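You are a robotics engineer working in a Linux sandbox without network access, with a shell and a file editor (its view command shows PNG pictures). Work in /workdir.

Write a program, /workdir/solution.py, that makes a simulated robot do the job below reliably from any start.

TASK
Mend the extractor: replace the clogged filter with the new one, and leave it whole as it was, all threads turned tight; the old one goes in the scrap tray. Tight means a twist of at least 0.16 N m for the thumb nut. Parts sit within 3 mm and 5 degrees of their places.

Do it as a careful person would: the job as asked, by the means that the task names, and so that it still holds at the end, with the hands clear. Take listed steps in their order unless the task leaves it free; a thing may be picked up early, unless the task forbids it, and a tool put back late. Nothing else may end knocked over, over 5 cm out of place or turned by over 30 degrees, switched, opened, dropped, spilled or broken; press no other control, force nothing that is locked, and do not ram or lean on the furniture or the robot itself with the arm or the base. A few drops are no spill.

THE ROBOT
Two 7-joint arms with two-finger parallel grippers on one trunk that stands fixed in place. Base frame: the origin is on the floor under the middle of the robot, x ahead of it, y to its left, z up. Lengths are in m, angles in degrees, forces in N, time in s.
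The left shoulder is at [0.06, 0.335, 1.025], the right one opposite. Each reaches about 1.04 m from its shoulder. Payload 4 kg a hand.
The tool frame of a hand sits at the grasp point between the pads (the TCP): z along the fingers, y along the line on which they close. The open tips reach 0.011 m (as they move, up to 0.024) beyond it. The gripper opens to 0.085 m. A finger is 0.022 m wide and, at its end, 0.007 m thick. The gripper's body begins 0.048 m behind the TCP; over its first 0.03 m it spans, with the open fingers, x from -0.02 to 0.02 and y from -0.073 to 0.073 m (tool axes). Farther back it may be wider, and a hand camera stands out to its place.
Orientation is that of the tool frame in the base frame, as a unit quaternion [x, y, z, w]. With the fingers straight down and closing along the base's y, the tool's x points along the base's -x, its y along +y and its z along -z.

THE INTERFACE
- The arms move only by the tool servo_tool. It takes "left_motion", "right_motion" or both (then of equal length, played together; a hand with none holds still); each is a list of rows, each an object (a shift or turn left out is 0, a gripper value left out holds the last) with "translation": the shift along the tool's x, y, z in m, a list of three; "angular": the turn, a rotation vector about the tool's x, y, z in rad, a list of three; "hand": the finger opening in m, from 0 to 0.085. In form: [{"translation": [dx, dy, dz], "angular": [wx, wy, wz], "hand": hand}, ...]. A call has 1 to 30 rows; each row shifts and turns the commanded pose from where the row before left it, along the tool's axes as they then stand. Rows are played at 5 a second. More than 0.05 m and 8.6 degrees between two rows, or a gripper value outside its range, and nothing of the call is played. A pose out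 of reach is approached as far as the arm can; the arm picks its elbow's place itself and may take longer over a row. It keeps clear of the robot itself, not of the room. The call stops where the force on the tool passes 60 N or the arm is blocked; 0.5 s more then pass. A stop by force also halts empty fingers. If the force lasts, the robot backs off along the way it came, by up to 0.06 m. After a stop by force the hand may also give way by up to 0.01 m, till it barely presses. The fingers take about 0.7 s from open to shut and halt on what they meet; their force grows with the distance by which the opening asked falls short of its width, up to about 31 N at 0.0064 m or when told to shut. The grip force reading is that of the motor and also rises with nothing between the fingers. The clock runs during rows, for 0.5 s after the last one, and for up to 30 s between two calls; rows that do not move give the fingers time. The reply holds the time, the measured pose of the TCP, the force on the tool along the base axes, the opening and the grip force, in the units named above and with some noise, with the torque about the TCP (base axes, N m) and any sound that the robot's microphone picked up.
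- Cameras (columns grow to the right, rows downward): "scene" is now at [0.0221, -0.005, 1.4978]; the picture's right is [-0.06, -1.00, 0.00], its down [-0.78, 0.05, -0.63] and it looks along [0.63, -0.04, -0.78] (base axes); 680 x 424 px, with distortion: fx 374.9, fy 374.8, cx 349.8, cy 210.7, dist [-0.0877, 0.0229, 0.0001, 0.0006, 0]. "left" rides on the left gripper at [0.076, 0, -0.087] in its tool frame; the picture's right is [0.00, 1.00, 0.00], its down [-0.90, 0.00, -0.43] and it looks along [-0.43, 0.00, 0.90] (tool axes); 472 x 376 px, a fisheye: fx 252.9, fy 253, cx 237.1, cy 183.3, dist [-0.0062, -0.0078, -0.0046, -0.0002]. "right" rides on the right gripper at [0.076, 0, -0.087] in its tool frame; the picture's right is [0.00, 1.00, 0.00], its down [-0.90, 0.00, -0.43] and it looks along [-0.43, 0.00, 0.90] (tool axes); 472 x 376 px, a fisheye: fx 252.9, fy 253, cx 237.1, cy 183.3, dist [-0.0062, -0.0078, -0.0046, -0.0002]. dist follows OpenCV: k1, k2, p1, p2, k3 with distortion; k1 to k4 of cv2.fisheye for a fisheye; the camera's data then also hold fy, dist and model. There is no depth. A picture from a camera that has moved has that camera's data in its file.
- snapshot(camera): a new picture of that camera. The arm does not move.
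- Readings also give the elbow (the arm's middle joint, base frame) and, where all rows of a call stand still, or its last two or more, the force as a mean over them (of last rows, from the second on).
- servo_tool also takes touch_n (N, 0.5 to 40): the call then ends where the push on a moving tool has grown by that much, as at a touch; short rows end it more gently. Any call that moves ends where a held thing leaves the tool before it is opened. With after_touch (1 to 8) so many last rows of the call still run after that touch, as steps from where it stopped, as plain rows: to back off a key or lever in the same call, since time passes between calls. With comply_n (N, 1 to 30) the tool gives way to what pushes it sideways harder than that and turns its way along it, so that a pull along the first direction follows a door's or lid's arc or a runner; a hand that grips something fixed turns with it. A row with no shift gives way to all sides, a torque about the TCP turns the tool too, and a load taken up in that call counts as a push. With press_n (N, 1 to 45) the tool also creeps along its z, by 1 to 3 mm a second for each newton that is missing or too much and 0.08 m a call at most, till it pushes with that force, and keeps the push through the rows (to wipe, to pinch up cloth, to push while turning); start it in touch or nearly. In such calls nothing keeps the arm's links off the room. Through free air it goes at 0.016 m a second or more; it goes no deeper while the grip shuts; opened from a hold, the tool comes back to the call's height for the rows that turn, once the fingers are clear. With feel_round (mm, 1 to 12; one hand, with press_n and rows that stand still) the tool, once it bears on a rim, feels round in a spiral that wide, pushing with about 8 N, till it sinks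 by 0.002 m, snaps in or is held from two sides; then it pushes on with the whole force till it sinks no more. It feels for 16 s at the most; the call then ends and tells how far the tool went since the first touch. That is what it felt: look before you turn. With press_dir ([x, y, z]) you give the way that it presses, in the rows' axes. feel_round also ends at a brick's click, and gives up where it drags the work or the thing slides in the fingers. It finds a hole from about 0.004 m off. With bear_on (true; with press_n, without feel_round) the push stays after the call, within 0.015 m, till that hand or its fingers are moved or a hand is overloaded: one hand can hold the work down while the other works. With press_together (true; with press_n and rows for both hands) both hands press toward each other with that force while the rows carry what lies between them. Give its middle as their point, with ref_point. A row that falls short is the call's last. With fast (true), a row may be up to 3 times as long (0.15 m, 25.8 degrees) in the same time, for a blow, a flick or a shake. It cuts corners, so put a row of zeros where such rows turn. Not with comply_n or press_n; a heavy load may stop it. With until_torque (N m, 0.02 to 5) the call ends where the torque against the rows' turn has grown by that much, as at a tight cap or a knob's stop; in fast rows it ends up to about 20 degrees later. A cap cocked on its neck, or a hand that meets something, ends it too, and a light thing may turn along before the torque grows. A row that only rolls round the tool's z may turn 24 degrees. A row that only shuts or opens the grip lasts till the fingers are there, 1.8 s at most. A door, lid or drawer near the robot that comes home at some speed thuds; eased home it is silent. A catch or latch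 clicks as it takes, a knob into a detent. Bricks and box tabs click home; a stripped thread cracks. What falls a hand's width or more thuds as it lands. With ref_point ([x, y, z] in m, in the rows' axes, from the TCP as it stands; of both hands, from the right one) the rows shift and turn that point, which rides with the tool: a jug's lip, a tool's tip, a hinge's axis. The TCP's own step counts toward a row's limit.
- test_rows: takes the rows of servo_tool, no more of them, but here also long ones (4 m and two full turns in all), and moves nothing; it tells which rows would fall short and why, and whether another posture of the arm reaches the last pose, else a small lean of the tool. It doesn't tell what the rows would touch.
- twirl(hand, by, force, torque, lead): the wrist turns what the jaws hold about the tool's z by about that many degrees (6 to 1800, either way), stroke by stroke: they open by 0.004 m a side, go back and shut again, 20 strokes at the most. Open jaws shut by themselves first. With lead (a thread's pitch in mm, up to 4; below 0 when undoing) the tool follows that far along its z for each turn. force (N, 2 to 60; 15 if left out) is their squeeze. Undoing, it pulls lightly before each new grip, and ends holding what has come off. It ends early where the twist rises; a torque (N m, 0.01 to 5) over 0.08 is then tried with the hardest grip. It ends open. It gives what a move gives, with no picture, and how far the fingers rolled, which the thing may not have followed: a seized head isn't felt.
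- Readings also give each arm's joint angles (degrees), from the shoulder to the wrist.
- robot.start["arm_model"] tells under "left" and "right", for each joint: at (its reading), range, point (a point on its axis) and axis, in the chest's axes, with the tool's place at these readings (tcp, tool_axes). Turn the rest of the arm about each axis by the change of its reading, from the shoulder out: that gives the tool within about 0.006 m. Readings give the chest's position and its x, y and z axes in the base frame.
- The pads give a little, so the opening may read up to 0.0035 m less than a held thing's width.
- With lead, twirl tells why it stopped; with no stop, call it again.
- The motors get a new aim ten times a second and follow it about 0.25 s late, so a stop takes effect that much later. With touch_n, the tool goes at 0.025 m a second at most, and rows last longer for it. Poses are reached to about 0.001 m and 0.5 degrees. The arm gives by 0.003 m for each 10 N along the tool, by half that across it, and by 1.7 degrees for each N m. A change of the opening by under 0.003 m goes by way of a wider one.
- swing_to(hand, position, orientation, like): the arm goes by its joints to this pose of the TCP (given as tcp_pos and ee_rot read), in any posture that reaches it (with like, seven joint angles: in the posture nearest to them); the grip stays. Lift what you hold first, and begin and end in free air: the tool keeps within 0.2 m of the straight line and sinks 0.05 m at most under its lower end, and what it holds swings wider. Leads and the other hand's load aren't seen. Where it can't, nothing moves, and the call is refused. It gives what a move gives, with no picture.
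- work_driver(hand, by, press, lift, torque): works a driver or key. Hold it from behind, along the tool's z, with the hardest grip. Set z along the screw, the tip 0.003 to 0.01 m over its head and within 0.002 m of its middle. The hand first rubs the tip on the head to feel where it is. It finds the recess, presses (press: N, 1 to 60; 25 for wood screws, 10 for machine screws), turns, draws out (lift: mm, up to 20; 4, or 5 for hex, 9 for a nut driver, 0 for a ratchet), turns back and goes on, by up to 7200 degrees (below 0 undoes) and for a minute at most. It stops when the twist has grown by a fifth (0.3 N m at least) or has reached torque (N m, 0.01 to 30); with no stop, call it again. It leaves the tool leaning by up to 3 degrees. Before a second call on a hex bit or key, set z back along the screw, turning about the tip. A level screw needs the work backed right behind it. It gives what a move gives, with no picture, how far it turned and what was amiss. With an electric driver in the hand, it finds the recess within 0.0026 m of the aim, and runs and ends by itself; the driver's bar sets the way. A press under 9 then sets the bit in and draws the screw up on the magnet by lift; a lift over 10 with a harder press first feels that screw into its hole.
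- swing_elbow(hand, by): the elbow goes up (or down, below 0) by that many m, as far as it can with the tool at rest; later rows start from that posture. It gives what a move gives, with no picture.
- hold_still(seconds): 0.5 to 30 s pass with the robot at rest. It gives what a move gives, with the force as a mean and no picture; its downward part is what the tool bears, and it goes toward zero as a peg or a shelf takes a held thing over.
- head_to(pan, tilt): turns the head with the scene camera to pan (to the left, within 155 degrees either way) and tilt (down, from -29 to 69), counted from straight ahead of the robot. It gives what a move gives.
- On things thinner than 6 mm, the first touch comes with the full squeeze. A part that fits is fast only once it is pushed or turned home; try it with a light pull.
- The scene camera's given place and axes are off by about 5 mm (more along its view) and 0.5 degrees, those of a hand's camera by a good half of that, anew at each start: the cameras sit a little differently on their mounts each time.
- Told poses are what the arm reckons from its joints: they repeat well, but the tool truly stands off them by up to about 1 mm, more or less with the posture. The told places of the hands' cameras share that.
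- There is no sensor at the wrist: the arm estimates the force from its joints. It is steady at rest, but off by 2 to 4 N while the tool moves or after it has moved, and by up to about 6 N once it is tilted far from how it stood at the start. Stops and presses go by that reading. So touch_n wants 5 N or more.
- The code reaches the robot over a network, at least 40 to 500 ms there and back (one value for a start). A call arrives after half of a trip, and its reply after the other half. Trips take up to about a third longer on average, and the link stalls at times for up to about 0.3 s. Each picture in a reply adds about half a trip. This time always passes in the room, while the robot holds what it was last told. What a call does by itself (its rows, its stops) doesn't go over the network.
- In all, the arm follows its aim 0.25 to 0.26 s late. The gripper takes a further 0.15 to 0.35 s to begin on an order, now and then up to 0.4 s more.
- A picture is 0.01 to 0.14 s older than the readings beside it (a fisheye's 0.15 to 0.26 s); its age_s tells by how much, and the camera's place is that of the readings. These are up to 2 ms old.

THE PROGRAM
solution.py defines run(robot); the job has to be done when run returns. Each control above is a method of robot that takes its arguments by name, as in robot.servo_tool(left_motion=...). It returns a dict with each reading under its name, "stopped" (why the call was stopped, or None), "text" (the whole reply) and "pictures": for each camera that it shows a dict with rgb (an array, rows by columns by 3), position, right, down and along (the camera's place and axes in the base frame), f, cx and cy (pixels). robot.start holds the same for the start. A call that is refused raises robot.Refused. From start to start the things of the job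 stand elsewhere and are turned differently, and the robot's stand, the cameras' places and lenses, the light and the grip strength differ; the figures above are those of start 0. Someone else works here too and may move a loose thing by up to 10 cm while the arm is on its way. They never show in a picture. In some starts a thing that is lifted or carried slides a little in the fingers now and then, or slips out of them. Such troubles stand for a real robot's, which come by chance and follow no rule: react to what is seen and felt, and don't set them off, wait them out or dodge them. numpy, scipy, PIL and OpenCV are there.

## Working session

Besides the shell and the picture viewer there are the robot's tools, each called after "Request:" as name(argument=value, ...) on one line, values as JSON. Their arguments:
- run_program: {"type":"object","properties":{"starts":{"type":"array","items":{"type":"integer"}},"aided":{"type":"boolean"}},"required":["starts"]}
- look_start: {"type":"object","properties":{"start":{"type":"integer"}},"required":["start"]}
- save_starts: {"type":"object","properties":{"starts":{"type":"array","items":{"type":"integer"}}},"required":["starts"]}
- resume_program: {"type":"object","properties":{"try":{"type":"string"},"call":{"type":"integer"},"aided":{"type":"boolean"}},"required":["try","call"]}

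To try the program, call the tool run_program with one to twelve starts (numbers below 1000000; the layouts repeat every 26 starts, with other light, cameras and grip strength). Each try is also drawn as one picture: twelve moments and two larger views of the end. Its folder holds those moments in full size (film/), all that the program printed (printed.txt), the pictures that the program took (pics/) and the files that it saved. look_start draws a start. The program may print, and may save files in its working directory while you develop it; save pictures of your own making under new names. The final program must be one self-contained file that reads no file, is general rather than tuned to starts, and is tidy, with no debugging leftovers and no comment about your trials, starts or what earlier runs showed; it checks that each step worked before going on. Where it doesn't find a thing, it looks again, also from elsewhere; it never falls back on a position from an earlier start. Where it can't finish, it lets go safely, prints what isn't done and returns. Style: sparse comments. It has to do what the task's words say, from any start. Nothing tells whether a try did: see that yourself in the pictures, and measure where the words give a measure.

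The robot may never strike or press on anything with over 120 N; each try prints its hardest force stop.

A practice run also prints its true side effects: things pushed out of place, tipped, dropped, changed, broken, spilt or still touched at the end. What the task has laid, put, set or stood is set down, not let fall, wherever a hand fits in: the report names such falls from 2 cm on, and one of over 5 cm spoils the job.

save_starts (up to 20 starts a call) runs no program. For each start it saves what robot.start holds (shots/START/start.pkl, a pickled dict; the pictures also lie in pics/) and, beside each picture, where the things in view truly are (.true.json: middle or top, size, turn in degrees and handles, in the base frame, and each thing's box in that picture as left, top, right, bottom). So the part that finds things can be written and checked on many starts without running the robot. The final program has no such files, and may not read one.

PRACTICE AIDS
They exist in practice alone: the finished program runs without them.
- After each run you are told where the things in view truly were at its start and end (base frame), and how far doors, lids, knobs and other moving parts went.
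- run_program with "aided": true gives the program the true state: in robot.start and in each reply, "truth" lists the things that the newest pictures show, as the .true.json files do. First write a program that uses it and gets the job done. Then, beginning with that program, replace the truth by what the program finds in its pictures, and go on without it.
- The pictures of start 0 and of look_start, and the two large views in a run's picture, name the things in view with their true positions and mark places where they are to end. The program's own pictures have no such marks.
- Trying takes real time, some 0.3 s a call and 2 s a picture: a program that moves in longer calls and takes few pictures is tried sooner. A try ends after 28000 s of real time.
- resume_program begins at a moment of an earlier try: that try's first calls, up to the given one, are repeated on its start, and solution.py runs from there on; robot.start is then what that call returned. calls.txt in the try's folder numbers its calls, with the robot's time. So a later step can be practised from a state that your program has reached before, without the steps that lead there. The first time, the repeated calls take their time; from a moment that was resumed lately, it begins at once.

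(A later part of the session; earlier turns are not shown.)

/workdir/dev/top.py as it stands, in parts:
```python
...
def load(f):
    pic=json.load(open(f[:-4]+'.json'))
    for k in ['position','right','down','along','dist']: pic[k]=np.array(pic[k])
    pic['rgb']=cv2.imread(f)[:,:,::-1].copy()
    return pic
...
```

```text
truly, at the end (base frame, m): new filter middle [0.648, 0.046, 0.804], turned 90.0 degrees; filter guard middle [0.647, 0.046, 0.83], turned -90.0 degrees; thumb nut middle [0.647, 0.118, 0.831], turned -55.0 degrees; thumb nut middle [0.648, -0.028, 0.831], turned -56.0 degrees; clogged filter middle [0.596, 0.27, 0.756], turned -86.0 degrees; scrap top [0.608, 0.272, 0.744], turned -86.0 degrees; pink mailer left front ear middle [0.52, -0.46, 0.741], turned to -0.0 degrees (shut 90.0, open 0.0); green lead middle [0.523, 0.522, 0.742]; pink mailer left inner wall middle [0.598, -0.39, 0.741], turned to -0.0 degrees (shut 90.0, open 0.0); pink mailer left wall top middle [0.598, -0.42, 0.741], turned to -0.0 degrees (shut 90.0, open 0.0); pink mailer left outer wall middle [0.598, -0.451, 0.741], turned to -0.0 degrees (shut 90.0, open 0.0); pink mailer front wall middle [0.519, -0.565, 0.741], turned to 0.0 degrees (shut 90.0, open 0.0); scrap tray middle [0.608, 0.272, 0.755], turned -86.0 degrees; red lead middle [0.623, 0.522, 0.742]; pink mailer middle [0.598, -0.565, 0.741], turned -90.0 degrees; green plug middle [0.501, 0.644, 0.746], turned -86.0 degrees
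truly, parts that move: pink mailer left inner wall turns from 90 (shut) to 0 (open) degrees: -0 at the start, -0 to -0 on the way, -0 at the end; pink mailer left front ear turns from 90 (shut) to 0 (open) degrees: -0 at the start, -0 to -0 on the way, -0 at the end; pink mailer left wall top turns from 90 (shut) to 0 (open) degrees: -0 at the start, -0 to -0 on the way, -0 at the end; pink mailer left outer wall turns from 90 (shut) to 0 (open) degrees: -0 at the start, -0 to -0 on the way, -0 at the end; pink mailer front wall turns from 90 (shut) to 0 (open) degrees: 0 at the start, 0 to 0 on the way, 0 at the end; pink mailer left back ear turns from 90 (shut) to 0 (open) degrees: 0 at the start, 0 to 0 on the way, 0 at the end; pink mailer right front ear turns from 90 (shut) to 0 (open) degrees: -0 at the start, -0 to -0 on the way, -0 at the end; pink mailer left lid wing turns from 90 (shut) to 0 (open) degrees: 0 at the start, 0 to 0 on the way, 0 at the end
Done: find the parts.
Done: calibrate the left camera.
Done: calibrate the right camera.
Done: take off the left thumb nut.
Done: take off the right thumb nut.
Done: take off the guard.
Done: put the clogged filter in the scrap tray.
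Done: fit the new filter.
Done: fit the guard.
Done: fit and tighten the right thumb nut.
Done: fit and tighten the left thumb nut.
Done: see that the clogged filter is still in the scrap tray.
Done: clear the left hand.
Done: clear the right hand.

start 339: the program ran to its end; ended at 1041 s after 431 calls; force stops 0; side effects: none; picture: runs/038_start339/film.png
truly, at the start (base frame, m): new filter middle [0.613, -0.253, 0.752], turned 132.0 degrees; filter guard middle [0.648, 0.045, 0.83], turned -90.0 degrees; thumb nut middle [0.648, 0.118, 0.831], turned -90.0 degrees; thumb nut middle [0.648, -0.028, 0.831], turned -90.0 degrees; clogged filter middle [0.648, 0.045, 0.804], turned -90.0 degrees; scrap top [0.594, 0.246, 0.744], turned -77.0 degrees; scrap tray middle [0.594, 0.246, 0.755], turned -77.0 degrees; fume extractor middle [0.648, 0.045, 0.787], turned -90.0 degrees; green lead middle [0.523, 0.522, 0.742]; red lead middle [0.623, 0.522, 0.742]
truly, at the end (base frame, m): new filter middle [0.648, 0.046, 0.804], turned 89.0 degrees; filter guard middle [0.648, 0.046, 0.83], turned -90.0 degrees; thumb nut middle [0.648, 0.118, 0.831], turned 109.0 degrees; thumb nut middle [0.647, -0.028, 0.831], turned -33.0 degrees; clogged filter middle [0.583, 0.243, 0.756], turned -77.0 degrees; scrap top [0.594, 0.246, 0.744], turned -77.0 degrees; pink mailer left front ear middle [0.52, -0.459, 0.741], turned to -0.0 degrees (shut 90.0, open 0.0); green lead middle [0.523, 0.522, 0.742]; pink mailer left inner wall middle [0.598, -0.39, 0.741], turned to -0.0 degrees (shut 90.0, open 0.0); pink mailer left wall top middle [0.598, -0.42, 0.741], turned to -0.0 degrees (shut 90.0, open 0.0); pink mailer left outer wall middle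 [0.598, -0.451, 0.741], turned to -0.0 degrees (shut 90.0, open 0.0); pink mailer front wall middle [0.519, -0.565, 0.741], turned to 0.0 degrees (shut 90.0, open 0.0); scrap tray middle [0.594, 0.246, 0.755], turned -77.0 degrees; red lead middle [0.623, 0.522, 0.742]; pink mailer middle [0.598, -0.565, 0.741], turned -90.0 degrees; green plug middle [0.501, 0.644, 0.746], turned -86.0 degrees
truly, parts that move: pink mailer left front ear turns from 90 (shut) to 0 (open) degrees: -0 at the start, -0 to -0 on the way, -0 at the end; pink mailer left inner wall turns from 90 (shut) to 0 (open) degrees: -0 at the start, -0 to -0 on the way, -0 at the end; pink mailer left wall top turns from 90 (shut) to 0 (open) degrees: -0 at the start, -0 to -0 on the way, -0 at the end; pink mailer left outer wall turns from 90 (shut) to 0 (open) degrees: -0 at the start, -0 to -0 on the way, -0 at the end; pink mailer front wall turns from 90 (shut) to 0 (open) degrees: 0 at the start, 0 to 0 on the way, 0 at the end; pink mailer left back ear turns from 90 (shut) to 0 (open) degrees: 0 at the start, 0 to 0 on the way, 0 at the end; pink mailer left lid wing turns from 90 (shut) to 0 (open) degrees: 0 at the start, 0 to 0 on the way, 0 at the end; pink mailer back wall turns from 90 (shut) to 0 (open) degrees: -0 at the start, -0 to -0 on the way, -0 at the end
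Done: find the parts.
Done: calibrate the left camera.
Done: calibrate the right camera.
Done: take off the left thumb nut.
Done: take off the right thumb nut.
Done: take off the guard.
Done: put the clogged filter in the scrap tray.
Done: fit the new filter.
Done: fit the guard.
Done: fit and tighten the right thumb nut.
Done: fit and tighten the left thumb nut.
Done: see that the clogged filter is still in the scrap tray.
Done: clear the left hand.
Done: clear the right hand.

start 340: the program ran to its end; ended at 939 s after 460 calls; force stops 0; side effects: none; picture: runs/038_start340/film.png
truly, at the start (base frame, m): new filter middle [0.706, -0.274, 0.752], turned 174.0 degrees; filter guard middle [0.698, -0.055, 0.83], turned -90.0 degrees; thumb nut middle [0.698, 0.018, 0.831], turned -90.0 degrees; thumb nut middle [0.698, -0.128, 0.831], turned -90.0 degrees; clogged filter middle [0.698, -0.055, 0.804], turned -90.0 degrees; scrap top [0.71, 0.158, 0.744], turned -96.0 degrees; scrap tray middle [0.71, 0.158, 0.755], turned -96.0 degrees; green lead middle [0.573, 0.422, 0.742]; fume extractor middle [0.698, -0.055, 0.787], turned -90.0 degrees; red lead middle [0.673, 0.422, 0.742]; pink mailer left inner wall middle [0.648, -0.49, 0.741], turned to -0.0 degrees (shut 90.0, open 0.0); pink mailer left wall top middle [0.648, -0.52, 0.741], turned to -0.0 degrees (shut 90.0, open 0.0); pink mailer left front ear middle [0.57, -0.56, 0.741], turned to -0.0 degrees (shut 90.0, open 0.0)
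truly, at the end (base frame, m): new filter middle [0.698, -0.052, 0.804], turned 89.0 degrees; filter guard middle [0.697, -0.052, 0.83], turned -91.0 degrees; thumb nut middle [0.582, 0.02, 0.749], turned 29.0 degrees; thumb nut middle [0.688, -0.257, 0.753], turned 0.0 degrees; clogged filter middle [0.699, 0.159, 0.756], turned -96.0 degrees; scrap top [0.71, 0.158, 0.744], turned -96.0 degrees; green lead middle [0.573, 0.422, 0.742]; green plug middle [0.551, 0.544, 0.746], turned -86.0 degrees; pink mailer left front ear middle [0.57, -0.56, 0.741], turned to -0.0 degrees (shut 90.0, open 0.0); green plug middle [0.595, 0.544, 0.746], turned -98.0 degrees; pink mailer left inner wall middle [0.648, -0.49, 0.741], turned to -0.0 degrees (shut 90.0, open 0.0); red lead middle [0.673, 0.422, 0.742]; pink mailer left wall top middle [0.648, -0.52, 0.741], turned to -0.0 degrees (shut 90.0, open 0.0); red plug middle [0.651, 0.544, 0.746], turned -82.0 degrees; pink mailer left outer wall middle [0.648, -0.551, 0.741], turned to -0.0 degrees (shut 90.0, open 0.0); pink mailer front wall middle [0.569, -0.665, 0.741], turned to 0.0 degrees (shut 90.0, open 0.0)
truly, parts that move: pink mailer left inner wall turns from 90 (shut) to 0 (open) degrees: -0 at the start, -0 to -0 on the way, -0 at the end; pink mailer left wall top turns from 90 (shut) to 0 (open) degrees: -0 at the start, -0 to -0 on the way, -0 at the end; pink mailer left front ear turns from 90 (shut) to 0 (open) degrees: -0 at the start, -0 to -0 on the way, -0 at the end; pink mailer left outer wall turns from 90 (shut) to 0 (open) degrees: -0 at the start, -0 to -0 on the way, -0 at the end; pink mailer front wall turns from 90 (shut) to 0 (open) degrees: 0 at the start, 0 to 0 on the way, 0 at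 the end; pink mailer left back ear turns from 90 (shut) to 0 (open) degrees: 0 at the start, 0 to 0 on the way, 0 at the end; pink mailer left lid wing turns from 90 (shut) to 0 (open) degrees: 0 at the start, 0 to 0 on the way, 0 at the end
Done: find the parts.
Done: calibrate the right camera.
Done: calibrate the left camera.
Done: take off the left thumb nut.
Done: take off the right thumb nut.
Trying to take off the guard: the guard slipped out of the fingers
Done: take off the guard.
Done: put the clogged filter in the scrap tray.
Done: fit the new filter.
Done: fit the guard.
Trying to fit and tighten the right thumb nut: the thumb nut slipped out of the fingers
Trying to fit and tighten the right thumb nut: the right hand does not get where it should
While clearing the right hand: the right arm does not get where it should
Trying to fit and tighten the right thumb nut: the fingers do not get down beside the thumb nut
Trying to fit and tighten the right thumb nut: the fingers do not get down beside the thumb nut
Trying to fit and tighten the right thumb nut: the thumb nut slipped out of the fingers
Trying to fit and tighten the right thumb nut: the fingers do not get down beside the thumb nut
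Trying to fit and tighten the right thumb nut: the fingers do not get down beside the thumb nut
Trying to fit and tighten the right thumb nut: the fingers do not get down beside the thumb nut
Not done: could not fit and tighten the right thumb nut; the later steps are left undone too.
Done: clear the left hand.
Done: clear the right hand.

start 341: the program ran to its end; ended at 1058 s after 418 calls; force stops 0; side effects: none; picture: runs/038_start341/film.png
truly, at the start (base frame, m): new filter middle [0.611, -0.206, 0.752], turned 24.0 degrees; filter guard middle [0.698, -0.005, 0.83], turned -90.0 degrees; thumb nut middle [0.698, 0.068, 0.831], turned -90.0 degrees; thumb nut middle [0.698, -0.078, 0.831], turned -90.0 degrees; clogged filter middle [0.698, -0.005, 0.804], turned -90.0 degrees; scrap top [0.651, 0.186, 0.744], turned -82.0 degrees; scrap tray middle [0.651, 0.186, 0.755], turned -82.0 degrees; fume extractor middle [0.698, -0.005, 0.787], turned -90.0 degrees; pink mailer left inner wall middle [0.648, -0.44, 0.741], turned to -0.0 degrees (shut 90.0, open 0.0); pink mailer left wall top middle [0.648, -0.47, 0.741], turned to -0.0 degrees (shut 90.0, open 0.0); pink mailer left front ear middle [0.57, -0.51, 0.741], turned to -0.0 degrees (shut 90.0, open 0.0); green lead middle [0.573, 0.472, 0.742]; pink mailer left outer wall middle [0.648, -0.501, 0.741], turned to -0.0 degrees (shut 90.0, open 0.0); red lead middle [0.673, 0.472, 0.742]
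truly, at the end (base frame, m): new filter middle [0.698, -0.004, 0.804], turned 90.0 degrees; filter guard middle [0.698, -0.005, 0.83], turned -90.0 degrees; thumb nut middle [0.698, 0.068, 0.831], turned -53.0 degrees; thumb nut middle [0.698, -0.078, 0.831], turned -53.0 degrees; clogged filter middle [0.639, 0.183, 0.756], turned -83.0 degrees; scrap top [0.651, 0.186, 0.744], turned -82.0 degrees; green lead middle [0.573, 0.472, 0.742]; pink mailer left front ear middle [0.57, -0.51, 0.741], turned to -0.0 degrees (shut 90.0, open 0.0); green plug middle [0.551, 0.594, 0.746], turned -86.0 degrees; pink mailer left inner wall middle [0.648, -0.44, 0.741], turned to -0.0 degrees (shut 90.0, open 0.0); pink mailer left wall top middle [0.648, -0.47, 0.741], turned to -0.0 degrees (shut 90.0, open 0.0); pink mailer left outer wall middle [0.648, -0.501, 0.741], turned to -0.0 degrees (shut 90.0, open 0.0); green plug middle [0.595, 0.594, 0.746], turned -98.0 degrees; pink mailer front wall middle [0.569, -0.615, 0.741], turned to 0.0 degrees (shut 90.0, open 0.0); red lead middle [0.673, 0.472, 0.742]; red plug middle [0.651, 0.594, 0.746], turned -82.0 degrees
truly, parts that move: pink mailer left inner wall turns from 90 (shut) to 0 (open) degrees: -0 at the start, -0 to -0 on the way, -0 at the end; pink mailer left wall top turns from 90 (shut) to 0 (open) degrees: -0 at the start, -0 to -0 on the way, -0 at the end; pink mailer left front ear turns from 90 (shut) to 0 (open) degrees: -0 at the start, -0 to -0 on the way, -0 at the end; pink mailer left outer wall turns from 90 (shut) to 0 (open) degrees: -0 at the start, -0 to -0 on the way, -0 at the end; pink mailer front wall turns from 90 (shut) to 0 (open) degrees: 0 at the start, 0 to 0 on the way,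 0 at the end; pink mailer left back ear turns from 90 (shut) to 0 (open) degrees: 0 at the start, 0 to 0 on the way, 0 at the end; pink mailer left lid wing turns from 90 (shut) to 0 (open) degrees: 0 at the start, 0 to 0 on the way, 0 at the end
Done: find the parts.
Done: calibrate the left camera.
Done: calibrate the right camera.
Done: take off the left thumb nut.
Done: take off the right thumb nut.
Done: take off the guard.
Done: put the clogged filter in the scrap tray.
Done: fit the new filter.
Done: fit the guard.
Done: fit and tighten the right thumb nut.
Done: fit and tighten the left thumb nut.
Done: see that the clogged filter is still in the scrap tray.
Done: clear the left hand.
Done: clear the right hand.

start 342: the program ran to its end; ended at 968 s after 418 calls; force stops 0; side effects: none; picture: runs/038_start342/film.png
truly, at the start (base frame, m): new filter middle [0.71, -0.299, 0.752], turned -6.0 degrees; filter guard middle [0.698, -0.055, 0.83], turned -90.0 degrees; thumb nut middle [0.698, 0.018, 0.831], turned -90.0 degrees; thumb nut middle [0.698, -0.128, 0.831], turned -90.0 degrees; clogged filter middle [0.698, -0.055, 0.804], turned -90.0 degrees; scrap top [0.629, 0.15, 0.744], turned -87.0 degrees; scrap tray middle [0.629, 0.15, 0.755], turned -87.0 degrees; fume extractor middle [0.698, -0.055, 0.787], turned -90.0 degrees
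truly, at the end (base frame, m): new filter middle [0.698, -0.054, 0.804], turned -90.0 degrees; filter guard middle [0.698, -0.054, 0.83], turned -90.0 degrees; thumb nut middle [0.697, 0.018, 0.831], turned -143.0 degrees; thumb nut middle [0.698, -0.128, 0.831], turned -56.0 degrees; clogged filter middle [0.617, 0.15, 0.756], turned -88.0 degrees; scrap top [0.629, 0.15, 0.744], turned -87.0 degrees; green lead middle [0.573, 0.422, 0.742]; green plug middle [0.551, 0.544, 0.746], turned -86.0 degrees; pink mailer left front ear middle [0.57, -0.56, 0.741], turned to -0.0 degrees (shut 90.0, open 0.0); green plug middle [0.595, 0.544, 0.746], turned -98.0 degrees; pink mailer left inner wall middle [0.648, -0.49, 0.741], turned to -0.0 degrees (shut 90.0, open 0.0); red lead middle [0.673, 0.422, 0.742]; pink mailer left wall top middle [0.648, -0.52, 0.741], turned to -0.0 degrees (shut 90.0, open 0.0); red plug middle [0.651, 0.544, 0.746], turned -82.0 degrees; pink mailer left outer wall middle [0.648, -0.551, 0.741], turned to -0.0 degrees (shut 90.0, open 0.0); pink mailer front wall middle [0.569, -0.665, 0.741], turned to 0.0 degrees (shut 90.0, open 0.0)
truly, parts that move: pink mailer left front ear turns from 90 (shut) to 0 (open) degrees: -0 at the start, -0 to -0 on the way, -0 at the end; pink mailer left inner wall turns from 90 (shut) to 0 (open) degrees: -0 at the start, -0 to -0 on the way, -0 at the end; pink mailer left wall top turns from 90 (shut) to 0 (open) degrees: -0 at the start, -0 to -0 on the way, -0 at the end; pink mailer left outer wall turns from 90 (shut) to 0 (open) degrees: -0 at the start, -0 to -0 on the way, -0 at the end; pink mailer front wall turns from 90 (shut) to 0 (open) degrees: 0 at the start, 0 to 0 on the way,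 0 at the end; pink mailer left back ear turns from 90 (shut) to 0 (open) degrees: 0 at the start, 0 to 0 on the way, 0 at the end; pink mailer left lid wing turns from 90 (shut) to 0 (open) degrees: 0 at the start, 0 to 0 on the way, 0 at the end
Done: find the parts.
Done: calibrate the right camera.
Done: calibrate the left camera.
Done: take off the left thumb nut.
Done: take off the right thumb nut.
Done: take off the guard.
Done: put the clogged filter in the scrap tray.
Done: fit the new filter.
Done: fit the guard.
Done: fit and tighten the right thumb nut.
Done: fit and tighten the left thumb nut.
Done: see that the clogged filter is still in the scrap tray.
Done: clear the left hand.
Done: clear the right hand.

start 343: the program ran to its end; ended at 1024 s after 440 calls; force stops 0; side effects: none; picture: runs/038_start343/film.png
truly, at the start (base frame, m): new filter middle [0.768, -0.233, 0.752], turned -75.0 degrees; filter guard middle [0.648, -0.005, 0.83], turned -90.0 degrees; thumb nut middle [0.648, 0.068, 0.831], turned -90.0 degrees; thumb nut middle [0.648, -0.078, 0.831], turned -90.0 degrees; clogged filter middle [0.648, -0.005, 0.804], turned -90.0 degrees; scrap top [0.605, 0.22, 0.744], turned -93.0 degrees; scrap tray middle [0.605, 0.22, 0.755], turned -93.0 degrees; fume extractor middle [0.648, -0.005, 0.787], turned -90.0 degrees; green lead middle [0.523, 0.472, 0.742]; red lead middle [0.623, 0.472, 0.742]
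truly, at the end (base frame, m): new filter middle [0.648, -0.003, 0.804], turned 91.0 degrees; filter guard middle [0.647, -0.003, 0.83], turned -89.0 degrees; thumb nut middle [0.646, 0.069, 0.831], turned -59.0 degrees; thumb nut middle [0.648, -0.077, 0.831], turned -52.0 degrees; clogged filter middle [0.594, 0.22, 0.756], turned -94.0 degrees; scrap top [0.605, 0.22, 0.744], turned -93.0 degrees; green lead middle [0.523, 0.472, 0.742]; pink mailer left front ear middle [0.52, -0.509, 0.741], turned to -0.0 degrees (shut 90.0, open 0.0); pink mailer left inner wall middle [0.598, -0.44, 0.741], turned to -0.0 degrees (shut 90.0, open 0.0); pink mailer left wall top middle [0.598, -0.47, 0.741], turned to -0.0 degrees (shut 90.0, open 0.0); pink mailer left outer wall middle [0.598, -0.501, 0.741], turned to -0.0 degrees (shut 90.0, open 0.0); green plug middle [0.501, 0.594, 0.746], turned -86.0 degrees; red lead middle [0.623, 0.472, 0.742]; green plug middle [0.545, 0.594, 0.746], turned -98.0 degrees; pink mailer front wall middle [0.519, -0.615, 0.741], turned to 0.0 degrees (shut 90.0, open 0.0); scrap tray middle [0.605, 0.22, 0.755], turned -93.0 degrees
truly, parts that move: pink mailer left front ear turns from 90 (shut) to 0 (open) degrees: -0 at the start, -0 to -0 on the way, -0 at the end; pink mailer left inner wall turns from 90 (shut) to 0 (open) degrees: -0 at the start, -0 to -0 on the way, -0 at the end; pink mailer left wall top turns from 90 (shut) to 0 (open) degrees: -0 at the start, -0 to -0 on the way, -0 at the end; pink mailer left outer wall turns from 90 (shut) to 0 (open) degrees: -0 at the start, -0 to -0 on the way, -0 at the end; pink mailer front wall turns from 90 (shut) to 0 (open) degrees: 0 at the start, 0 to 0 on the way,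 0 at the end; pink mailer left back ear turns from 90 (shut) to 0 (open) degrees: 0 at the start, 0 to 0 on the way, 0 at the end; pink mailer left lid wing turns from 90 (shut) to 0 (open) degrees: 0 at the start, 0 to 0 on the way, 0 at the end
Done: find the parts.
Done: calibrate the right camera.
Done: calibrate the left camera.
Done: take off the left thumb nut.
Done: take off the right thumb nut.
Done: take off the guard.
Done: put the clogged filter in the scrap tray.
Done: fit the new filter.
Done: fit the guard.
Done: fit and tighten the right thumb nut.
Done: fit and tighten the left thumb nut.
Done: see that the clogged filter is still in the scrap tray.
Done: clear the left hand.
Done: clear the right hand.

start 344: the program ran to its end; ended at 1072 s after 416 calls; force stops 0; side effects: none; picture: runs/038_start344/film.png
truly, at the start (base frame, m): new filter middle [0.631, -0.26, 0.752], turned -149.0 degrees; filter guard middle [0.698, -0.005, 0.83], turned -90.0 degrees; thumb nut middle [0.698, 0.068, 0.831], turned -90.0 degrees; thumb nut middle [0.698, -0.078, 0.831], turned -90.0 degrees; clogged filter middle [0.698, -0.005, 0.804], turned -90.0 degrees; scrap top [0.684, 0.213, 0.744], turned -85.0 degrees; scrap tray middle [0.684, 0.213, 0.755], turned -85.0 degrees; green lead middle [0.573, 0.472, 0.742]; fume extractor middle [0.698, -0.005, 0.787], turned -90.0 degrees; pink mailer left inner wall middle [0.648, -0.44, 0.741], turned to -0.0 degrees (shut 90.0, open 0.0); red lead middle [0.673, 0.472, 0.742]; pink mailer left wall top middle [0.648, -0.47, 0.741], turned to -0.0 degrees (shut 90.0, open 0.0); pink mailer left front ear middle [0.57, -0.51, 0.741], turned to -0.0 degrees (shut 90.0, open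 0.0)
truly, at the end (base frame, m): new filter middle [0.698, -0.006, 0.804], turned -90.0 degrees; filter guard middle [0.698, -0.006, 0.83], turned -90.0 degrees; thumb nut middle [0.698, 0.067, 0.831], turned -54.0 degrees; thumb nut middle [0.697, -0.079, 0.831], turned -53.0 degrees; clogged filter middle [0.673, 0.212, 0.756], turned -85.0 degrees; scrap top [0.684, 0.213, 0.744], turned -85.0 degrees; green lead middle [0.573, 0.472, 0.742]; pink mailer left front ear middle [0.57, -0.51, 0.741], turned to -0.0 degrees (shut 90.0, open 0.0); green plug middle [0.551, 0.594, 0.746], turned -86.0 degrees; pink mailer left inner wall middle [0.648, -0.44, 0.741], turned to -0.0 degrees (shut 90.0, open 0.0); pink mailer left wall top middle [0.648, -0.47, 0.741], turned to -0.0 degrees (shut 90.0, open 0.0); pink mailer left outer wall middle [0.648, -0.501, 0.741], turned to -0.0 degrees (shut 90.0, open 0.0); green plug middle [0.595, 0.594, 0.746], turned -98.0 degrees; red lead middle [0.673, 0.472, 0.742]; pink mailer front wall middle [0.569, -0.615, 0.741], turned to 0.0 degrees (shut 90.0, open 0.0); red plug middle [0.651, 0.594, 0.746], turned -82.0 degrees
truly, parts that move: pink mailer left inner wall turns from 90 (shut) to 0 (open) degrees: -0 at the start, -0 to -0 on the way, -0 at the end; pink mailer left wall top turns from 90 (shut) to 0 (open) degrees: -0 at the start, -0 to -0 on the way, -0 at the end; pink mailer left front ear turns from 90 (shut) to 0 (open) degrees: -0 at the start, -0 to -0 on the way, -0 at the end; pink mailer left outer wall turns from 90 (shut) to 0 (open) degrees: -0 at the start, -0 to -0 on the way, -0 at the end; pink mailer front wall turns from 90 (shut) to 0 (open) degrees: 0 at the start, 0 to 0 on the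 way, 0 at the end; pink mailer left back ear turns from 90 (shut) to 0 (open) degrees: 0 at the start, 0 to 0 on the way, 0 at the end; pink mailer left lid wing turns from 90 (shut) to 0 (open) degrees: 0 at the start, 0 to 0 on the way, 0 at the end
Done: find the parts.
Done: calibrate the right camera.
Done: calibrate the left camera.
Done: take off the left thumb nut.
Done: take off the right thumb nut.
Done: take off the guard.
Done: put the clogged filter in the scrap tray.
Done: fit the new filter.
Done: fit the guard.
Done: fit and tighten the right thumb nut.
Done: fit and tighten the left thumb nut.
Done: see that the clogged filter is still in the scrap tray.
Done: clear the left hand.
Done: clear the right hand.

start 345: the program ran to its end; ended at 1002 s after 450 calls; force stops 0; side effects: none; picture: runs/038_start345/film.png
truly, at the start (base frame, m): new filter middle [0.75, -0.286, 0.752], turned 127.0 degrees; filter guard middle [0.698, -0.055, 0.83], turned -90.0 degrees; thumb nut middle [0.698, 0.018, 0.831], turned -90.0 degrees; thumb nut middle [0.698, -0.128, 0.831], turned -90.0 degrees; clogged filter middle [0.698, -0.055, 0.804], turned -90.0 degrees; scrap top [0.709, 0.152, 0.744], turned -104.0 degrees; scrap tray middle [0.709, 0.152, 0.755], turned -104.0 degrees; fume extractor middle [0.698, -0.055, 0.787], turned -90.0 degrees; green lead middle [0.573, 0.422, 0.742]; red lead middle [0.673, 0.422, 0.742]; pink mailer left inner wall middle [0.648, -0.49, 0.741], turned to -0.0 degrees (shut 90.0, open 0.0); pink mailer left wall top middle [0.648, -0.52, 0.741], turned to -0.0 degrees (shut 90.0, open 0.0)
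truly, at the end (base frame, m): new filter middle [0.697, -0.056, 0.804], turned -90.0 degrees; filter guard middle [0.697, -0.056, 0.83], turned -90.0 degrees; thumb nut middle [0.696, 0.018, 0.831], turned 9.0 degrees; thumb nut middle [0.698, -0.128, 0.831], turned -50.0 degrees; clogged filter middle [0.698, 0.155, 0.756], turned -104.0 degrees; scrap top [0.709, 0.152, 0.744], turned -104.0 degrees; green lead middle [0.573, 0.422, 0.742]; green plug middle [0.551, 0.544, 0.746], turned -86.0 degrees; pink mailer left front ear middle [0.57, -0.56, 0.741], turned to -0.0 degrees (shut 90.0, open 0.0); green plug middle [0.595, 0.544, 0.746], turned -98.0 degrees; pink mailer left inner wall middle [0.648, -0.49, 0.741], turned to -0.0 degrees (shut 90.0, open 0.0); red lead middle [0.673, 0.422, 0.742]; pink mailer left wall top middle [0.648, -0.52, 0.741], turned to -0.0 degrees (shut 90.0, open 0.0); red plug middle [0.651, 0.544, 0.746], turned -82.0 degrees; pink mailer left outer wall middle [0.648, -0.551, 0.741], turned to -0.0 degrees (shut 90.0, open 0.0); pink mailer front wall middle [0.569, -0.665, 0.741], turned to 0.0 degrees (shut 90.0, open 0.0)
truly, parts that move: pink mailer left inner wall turns from 90 (shut) to 0 (open) degrees: -0 at the start, -0 to -0 on the way, -0 at the end; pink mailer left wall top turns from 90 (shut) to 0 (open) degrees: -0 at the start, -0 to -0 on the way, -0 at the end; pink mailer left front ear turns from 90 (shut) to 0 (open) degrees: -0 at the start, -0 to -0 on the way, -0 at the end; pink mailer left outer wall turns from 90 (shut) to 0 (open) degrees: -0 at the start, -0 to -0 on the way, -0 at the end; pink mailer front wall turns from 90 (shut) to 0 (open) degrees: 0 at the start, 0 to 0 on the way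, 0 at the end; pink mailer left back ear turns from 90 (shut) to 0 (open) degrees: 0 at the start, 0 to 0 on the way, 0 at the end; pink mailer left lid wing turns from 90 (shut) to 0 (open) degrees: 0 at the start, 0 to 0 on the way, 0 at the end; pink mailer back wall turns from 90 (shut) to 0 (open) degrees: -0 at the start, -0 to -0 on the way, -0 at the end
Done: find the parts.
Done: calibrate the right camera.
Done: calibrate the left camera.
Done: take off the left thumb nut.
Done: take off the right thumb nut.
Done: take off the guard.
Done: put the clogged filter in the scrap tray.
Done: fit the new filter.
Done: fit the guard.
Done: fit and tighten the right thumb nut.
Done: fit and tighten the left thumb nut.
Done: see that the clogged filter is still in the scrap tray.
Done: clear the left hand.
Done: clear the right hand.

start 346: the program ran to its end; ended at 846 s after 378 calls; force stops 0; side effects: none; picture: runs/038_start346/film.png
truly, at the start (base frame, m): new filter middle [0.643, -0.341, 0.752], turned -37.0 degrees; filter guard middle [0.698, -0.055, 0.83], turned -90.0 degrees; thumb nut middle [0.698, 0.018, 0.831], turned -90.0 degrees; thumb nut middle [0.698, -0.128, 0.831], turned -90.0 degrees; clogged filter middle [0.698, -0.055, 0.804], turned -90.0 degrees; scrap top [0.705, 0.133, 0.744], turned -89.0 degrees; fume extractor middle [0.698, -0.055, 0.787], turned -90.0 degrees; pink mailer left inner wall middle [0.648, -0.49, 0.741], turned to -0.0 degrees (shut 90.0, open 0.0); pink mailer left wall top middle [0.648, -0.52, 0.741], turned to -0.0 degrees (shut 90.0, open 0.0); pink mailer left front ear middle [0.57, -0.56, 0.741], turned to -0.0 degrees (shut 90.0, open 0.0); scrap tray middle [0.705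, 0.133, 0.755], turned -89.0 degrees; pink mailer left outer wall middle [0.648, -0.551, 0.741], turned to -0.0 degrees (shut 90.0, open 0.0)
truly, at the end (base frame, m): new filter middle [0.699, -0.058, 0.804], turned -93.0 degrees; filter guard middle [0.699, -0.058, 0.83], turned -93.0 degrees; thumb nut middle [0.702, 0.014, 0.837], turned -91.0 degrees; thumb nut middle [0.694, -0.132, 0.831], turned -63.0 degrees; clogged filter middle [0.694, 0.132, 0.756], turned -89.0 degrees; scrap top [0.705, 0.133, 0.744], turned -89.0 degrees; green lead middle [0.573, 0.422, 0.742]; green plug middle [0.551, 0.544, 0.746], turned -86.0 degrees; pink mailer left front ear middle [0.57, -0.56, 0.741], turned to -0.0 degrees (shut 90.0, open 0.0); green plug middle [0.595, 0.544, 0.746], turned -98.0 degrees; pink mailer left inner wall middle [0.648, -0.49, 0.741], turned to -0.0 degrees (shut 90.0, open 0.0); red lead middle [0.673, 0.422, 0.742]; pink mailer left wall top middle [0.648, -0.52, 0.741], turned to -0.0 degrees (shut 90.0, open 0.0); red plug middle [0.651, 0.544, 0.746], turned -82.0 degrees; pink mailer left outer wall middle [0.648, -0.551, 0.741], turned to -0.0 degrees (shut 90.0, open 0.0); pink mailer front wall middle [0.569, -0.665, 0.741], turned to 0.0 degrees (shut 90.0, open 0.0)
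truly, parts that move: pink mailer left inner wall turns from 90 (shut) to 0 (open) degrees: -0 at the start, -0 to -0 on the way, -0 at the end; pink mailer left wall top turns from 90 (shut) to 0 (open) degrees: -0 at the start, -0 to -0 on the way, -0 at the end; pink mailer left front ear turns from 90 (shut) to 0 (open) degrees: -0 at the start, -0 to -0 on the way, -0 at the end; pink mailer left outer wall turns from 90 (shut) to 0 (open) degrees: -0 at the start, -0 to -0 on the way, -0 at the end; pink mailer front wall turns from 90 (shut) to 0 (open) degrees: 0 at the start, 0 to 0 on the way, 0 at the end; pink mailer left back ear turns from 90 (shut) to 0 (open) degrees: 0 at the start, 0 to 0 on the way, 0 at the end; pink mailer left lid wing turns from 90 (shut) to 0 (open) degrees: 0 at the start, 0 to 0 on the way, 0 at the end; pink mailer back wall turns from 90 (shut) to 0 (open) degrees: -0 at the start, -0 to -0 on the way, -0 at the end
Done: find the parts.
Done: calibrate the right camera.
Done: calibrate the left camera.
Done: take off the left thumb nut.
Done: take off the right thumb nut.
Done: take off the guard.
Done: put the clogged filter in the scrap tray.
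Done: fit the new filter.
Done: fit the guard.
Done: fit and tighten the right thumb nut.
Trying to fit and tighten the left thumb nut: the thumb nut is out of reach
Trying to fit and tighten the left thumb nut: the thumb nut is out of reach
Trying to fit and tighten the left thumb nut: the thumb nut is out of reach
Trying to fit and tighten the left thumb nut: the thumb nut is out of reach
Trying to fit and tighten the left thumb nut: the thumb nut is out of reach
Trying to fit and tighten the left thumb nut: the thumb nut is out of reach
Trying to fit and tighten the left thumb nut: the thumb nut is out of reach
Trying to fit and tighten the left thumb nut: the thumb nut is out of reach
Not done: could not fit and tighten the left thumb nut; the later steps are left undone too.
Done: clear the left hand.
Done: clear the right hand.
```

View /workdir/runs/038_start346/film.png

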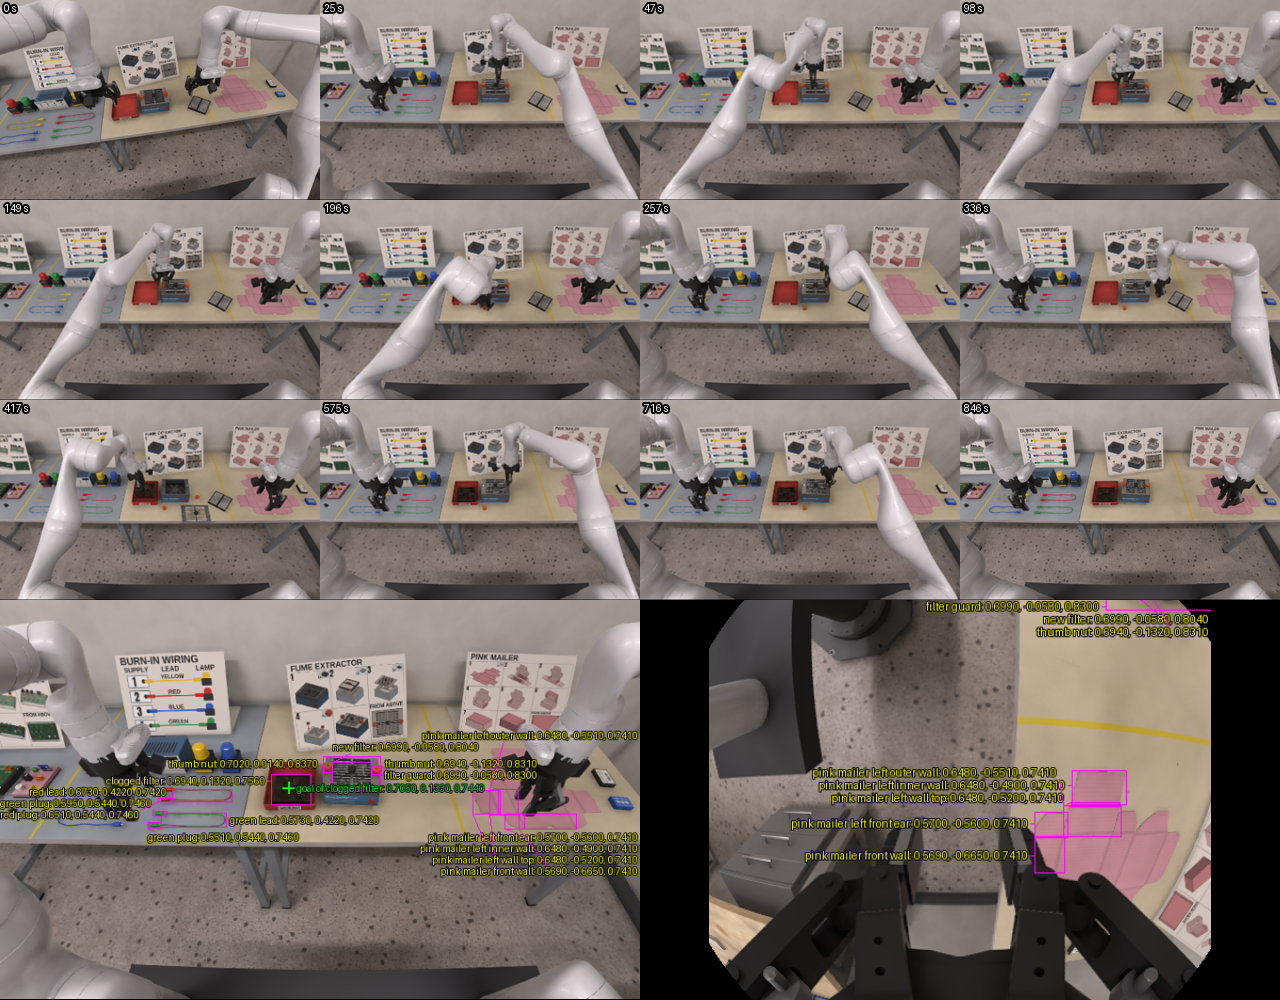

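```bash
cd /workdir && ls runs | tail -70 | tr '\n' ' '; ls -t dev | head -30 | tr '\n' ' '; cat > dev/mp.py <<'E'
import sys
from PIL import Image, ImageDraw
import glob, json, numpy as np
run,a,b=sys.argv[1],int(sys.argv[2]),int(sys.argv[3]); cols=int(sys.argv[4]) if len(sys.argv)>4 else 5
fs=[f for f in sorted(glob.glob(f'runs/{run}/pics/*.png')) if a<=int(f.split('/')[-1][:3])<=b]
W,H=378,300
im=Image.new('RGB',(cols*W,H*((len(fs)+cols-1)//cols)))
for i,f in enumerate(fs):
    x=Image.open(f).convert('RGB').resize((W,H))
    ImageDraw.Draw(x).text((5,5),f.split('/')[-1],fill=(255,255,0))
    im.paste(x,((i%cols)*W,(i//cols)*H))
    j=json.load(open(f[:-4]+'.json'))
    print(f.split('/')[-1], np.round(j['position'],3), np.round(j['along'],2), np.round(j['right'],2))
im.save('dev/m.png')
E
ls runs/038_start346/pics/*.png | tail -24 | xargs -n1 basename | tr '\n' ' '; ls runs/038_start340/pics/*.png | tail -50 | xargs -n1 basename | tr '\n' ' '
```

```text
025_start22 025_start3 025_start7 026_start12 026_start19 026_start3 026_start7 027_start100 027_start101 027_start102 027_start103 027_start104 027_start105 027_start106 027_start107 027_start108 027_start109 027_start110 027_start111 029_start101 029_start104 030_start312 030_start313 030_start314 030_start315 030_start316 030_start317 030_start318 030_start319 030_start320 030_start321 030_start322 030_start323 031_start316 032_start316 033_start316 034_start312 034_start313 034_start315 034_start317 034_start321 034_start323 035_start313 035_start314 035_start321 035_start323 036_start324 036_start325 036_start326 036_start327 036_start328 036_start329 036_start330 036_start331 036_start332 036_start333 036_start334 036_start335 038_start325 038_start336 038_start337 038_start338 038_start339 038_start340 038_start341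 038_start342 038_start343 038_start344 038_start345 038_start346 src_037 final_037.py t52.py m.png sol.py t51.py t50.py src_036 final_036.py z_torque3.py z_torque2.py z_torque.py final_030.py src_029 t70.py src_027 t65.out t65.py z_far.py t64.py t63.py t62.py t61.pkl t61.py t60.py t59.py t58.py src_025 t57.py t56.py 279_right.png 284_right.png 294_right.png 298_right.png 301_right.png 314_right.png 319_right.png 323_right.png 337_right.png 349_right.png 358_right.png 370_left.png 374_left.png 381_left.png 385_left.png 388_left.png 398_left.png 402_left.png 406_left.png 410_left.png 413_left.png 416_left.png 419_left.png 423_left.png 205_left.png 208_left.png 213_left.png 222_left.png 225_left.png 228_left.png 237_left.png 240_left.png 244_right.png 249_right.png 257_right.png 261_right.png 264_right.png 269_right.png 272_right.png 277_right.png 282_right.png 285_right.png 290_right.png 298_right.png 301_right.png 304_right.png 315_right.png 318_right.png 322_right.png 333_right.png 336_right.png 340_right.png 348_right.png 354_right.png 361_right.png 365_right.png 377_right.png 381_right.png 392_right.png 396_right.png 407_right.png 412_right.png 423_right.png 433_right.png 436_right.png 440_right.png 450_right.png 455_right.png 465_right.png 469_right.png 480_right.png 485_right.png 494_right.png 498_right.png 
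```

```bash
cd /workdir && python dev/mp.py 038_start340 333 498 5
```

```text
333_right.png [ 0.686 -0.146  0.999] [ 0.   -0.26 -0.97] [ 1. -0.  0.]
336_right.png [ 0.664 -0.223  0.998] [ 0.   -0.26 -0.96] [ 1. -0.  0.]
340_right.png [ 0.564 -0.182  0.834] [ 0.71 -0.41 -0.57] [0.5  0.87 0.  ]
348_right.png [ 0.564 -0.184  0.844] [ 0.72 -0.41 -0.57] [0.5  0.87 0.01]
354_right.png [ 0.689 -0.285  0.917] [ 0.    0.39 -0.92] [ 1.   -0.01 -0.  ]
361_right.png [ 0.69  -0.224  0.999] [-0.   -0.26 -0.96] [ 1. -0.  0.]
365_right.png [ 0.691 -0.232  0.915] [-0.01 -0.36 -0.93] [-1.    0.04 -0.  ]
377_right.png [ 0.689 -0.224  0.998] [ 0.01 -0.27 -0.96] [1. 0. 0.]
381_right.png [ 0.691 -0.231  0.914] [-0.01 -0.36 -0.93] [-1.    0.04 -0.  ]
392_right.png [ 0.69  -0.224  0.999] [ 0.   -0.26 -0.96] [ 1.   -0.01  0.01]
396_right.png [ 0.69  -0.231  0.914] [-0.   -0.37 -0.93] [-1.    0.02 -0.01]
407_right.png [ 0.689 -0.224  0.998] [ 0.   -0.27 -0.96] [ 1.   -0.01  0.  ]
412_right.png [ 0.729 -0.186  0.884] [-0.22 -0.37 -0.9 ] [ 0.86 -0.52  0.  ]
423_right.png [ 0.652 -0.186  0.894] [ 0.21 -0.37 -0.9 ] [ 0.87  0.5  -0.  ]
433_right.png [ 0.684 -0.162  0.998] [-0.   -0.27 -0.96] [ 1.   -0.01  0.  ]
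436_right.png [ 0.601 -0.21   0.998] [ 0.   -0.27 -0.96] [1. 0. 0.]
440_right.png [ 0.542 -0.127  0.834] [ 0.41 -0.71 -0.57] [0.87 0.5  0.  ]
450_right.png [ 0.543 -0.128  0.844] [ 0.42 -0.71 -0.56] [0.87 0.5  0.01]
455_right.png [ 0.688 -0.284  0.916] [ 0.    0.38 -0.92] [1. 0. 0.]
465_right.png [ 0.688 -0.225  0.998] [ 0.01 -0.26 -0.96] [ 1.   -0.    0.01]
469_right.png [ 0.69  -0.232  0.913] [-0.01 -0.37 -0.93] [-1.  0.  0.]
480_right.png [ 0.688 -0.224  0.997] [ 0.01 -0.27 -0.96] [ 1.   -0.    0.01]
485_right.png [ 0.69  -0.231  0.914] [-0.01 -0.37 -0.93] [-1.    0.03 -0.  ]
494_right.png [ 0.689 -0.226  0.998] [ 0.   -0.27 -0.96] [ 1.  0. -0.]
498_right.png [ 0.69  -0.232  0.913] [-0.   -0.37 -0.93] [-1.    0.02 -0.01]
```

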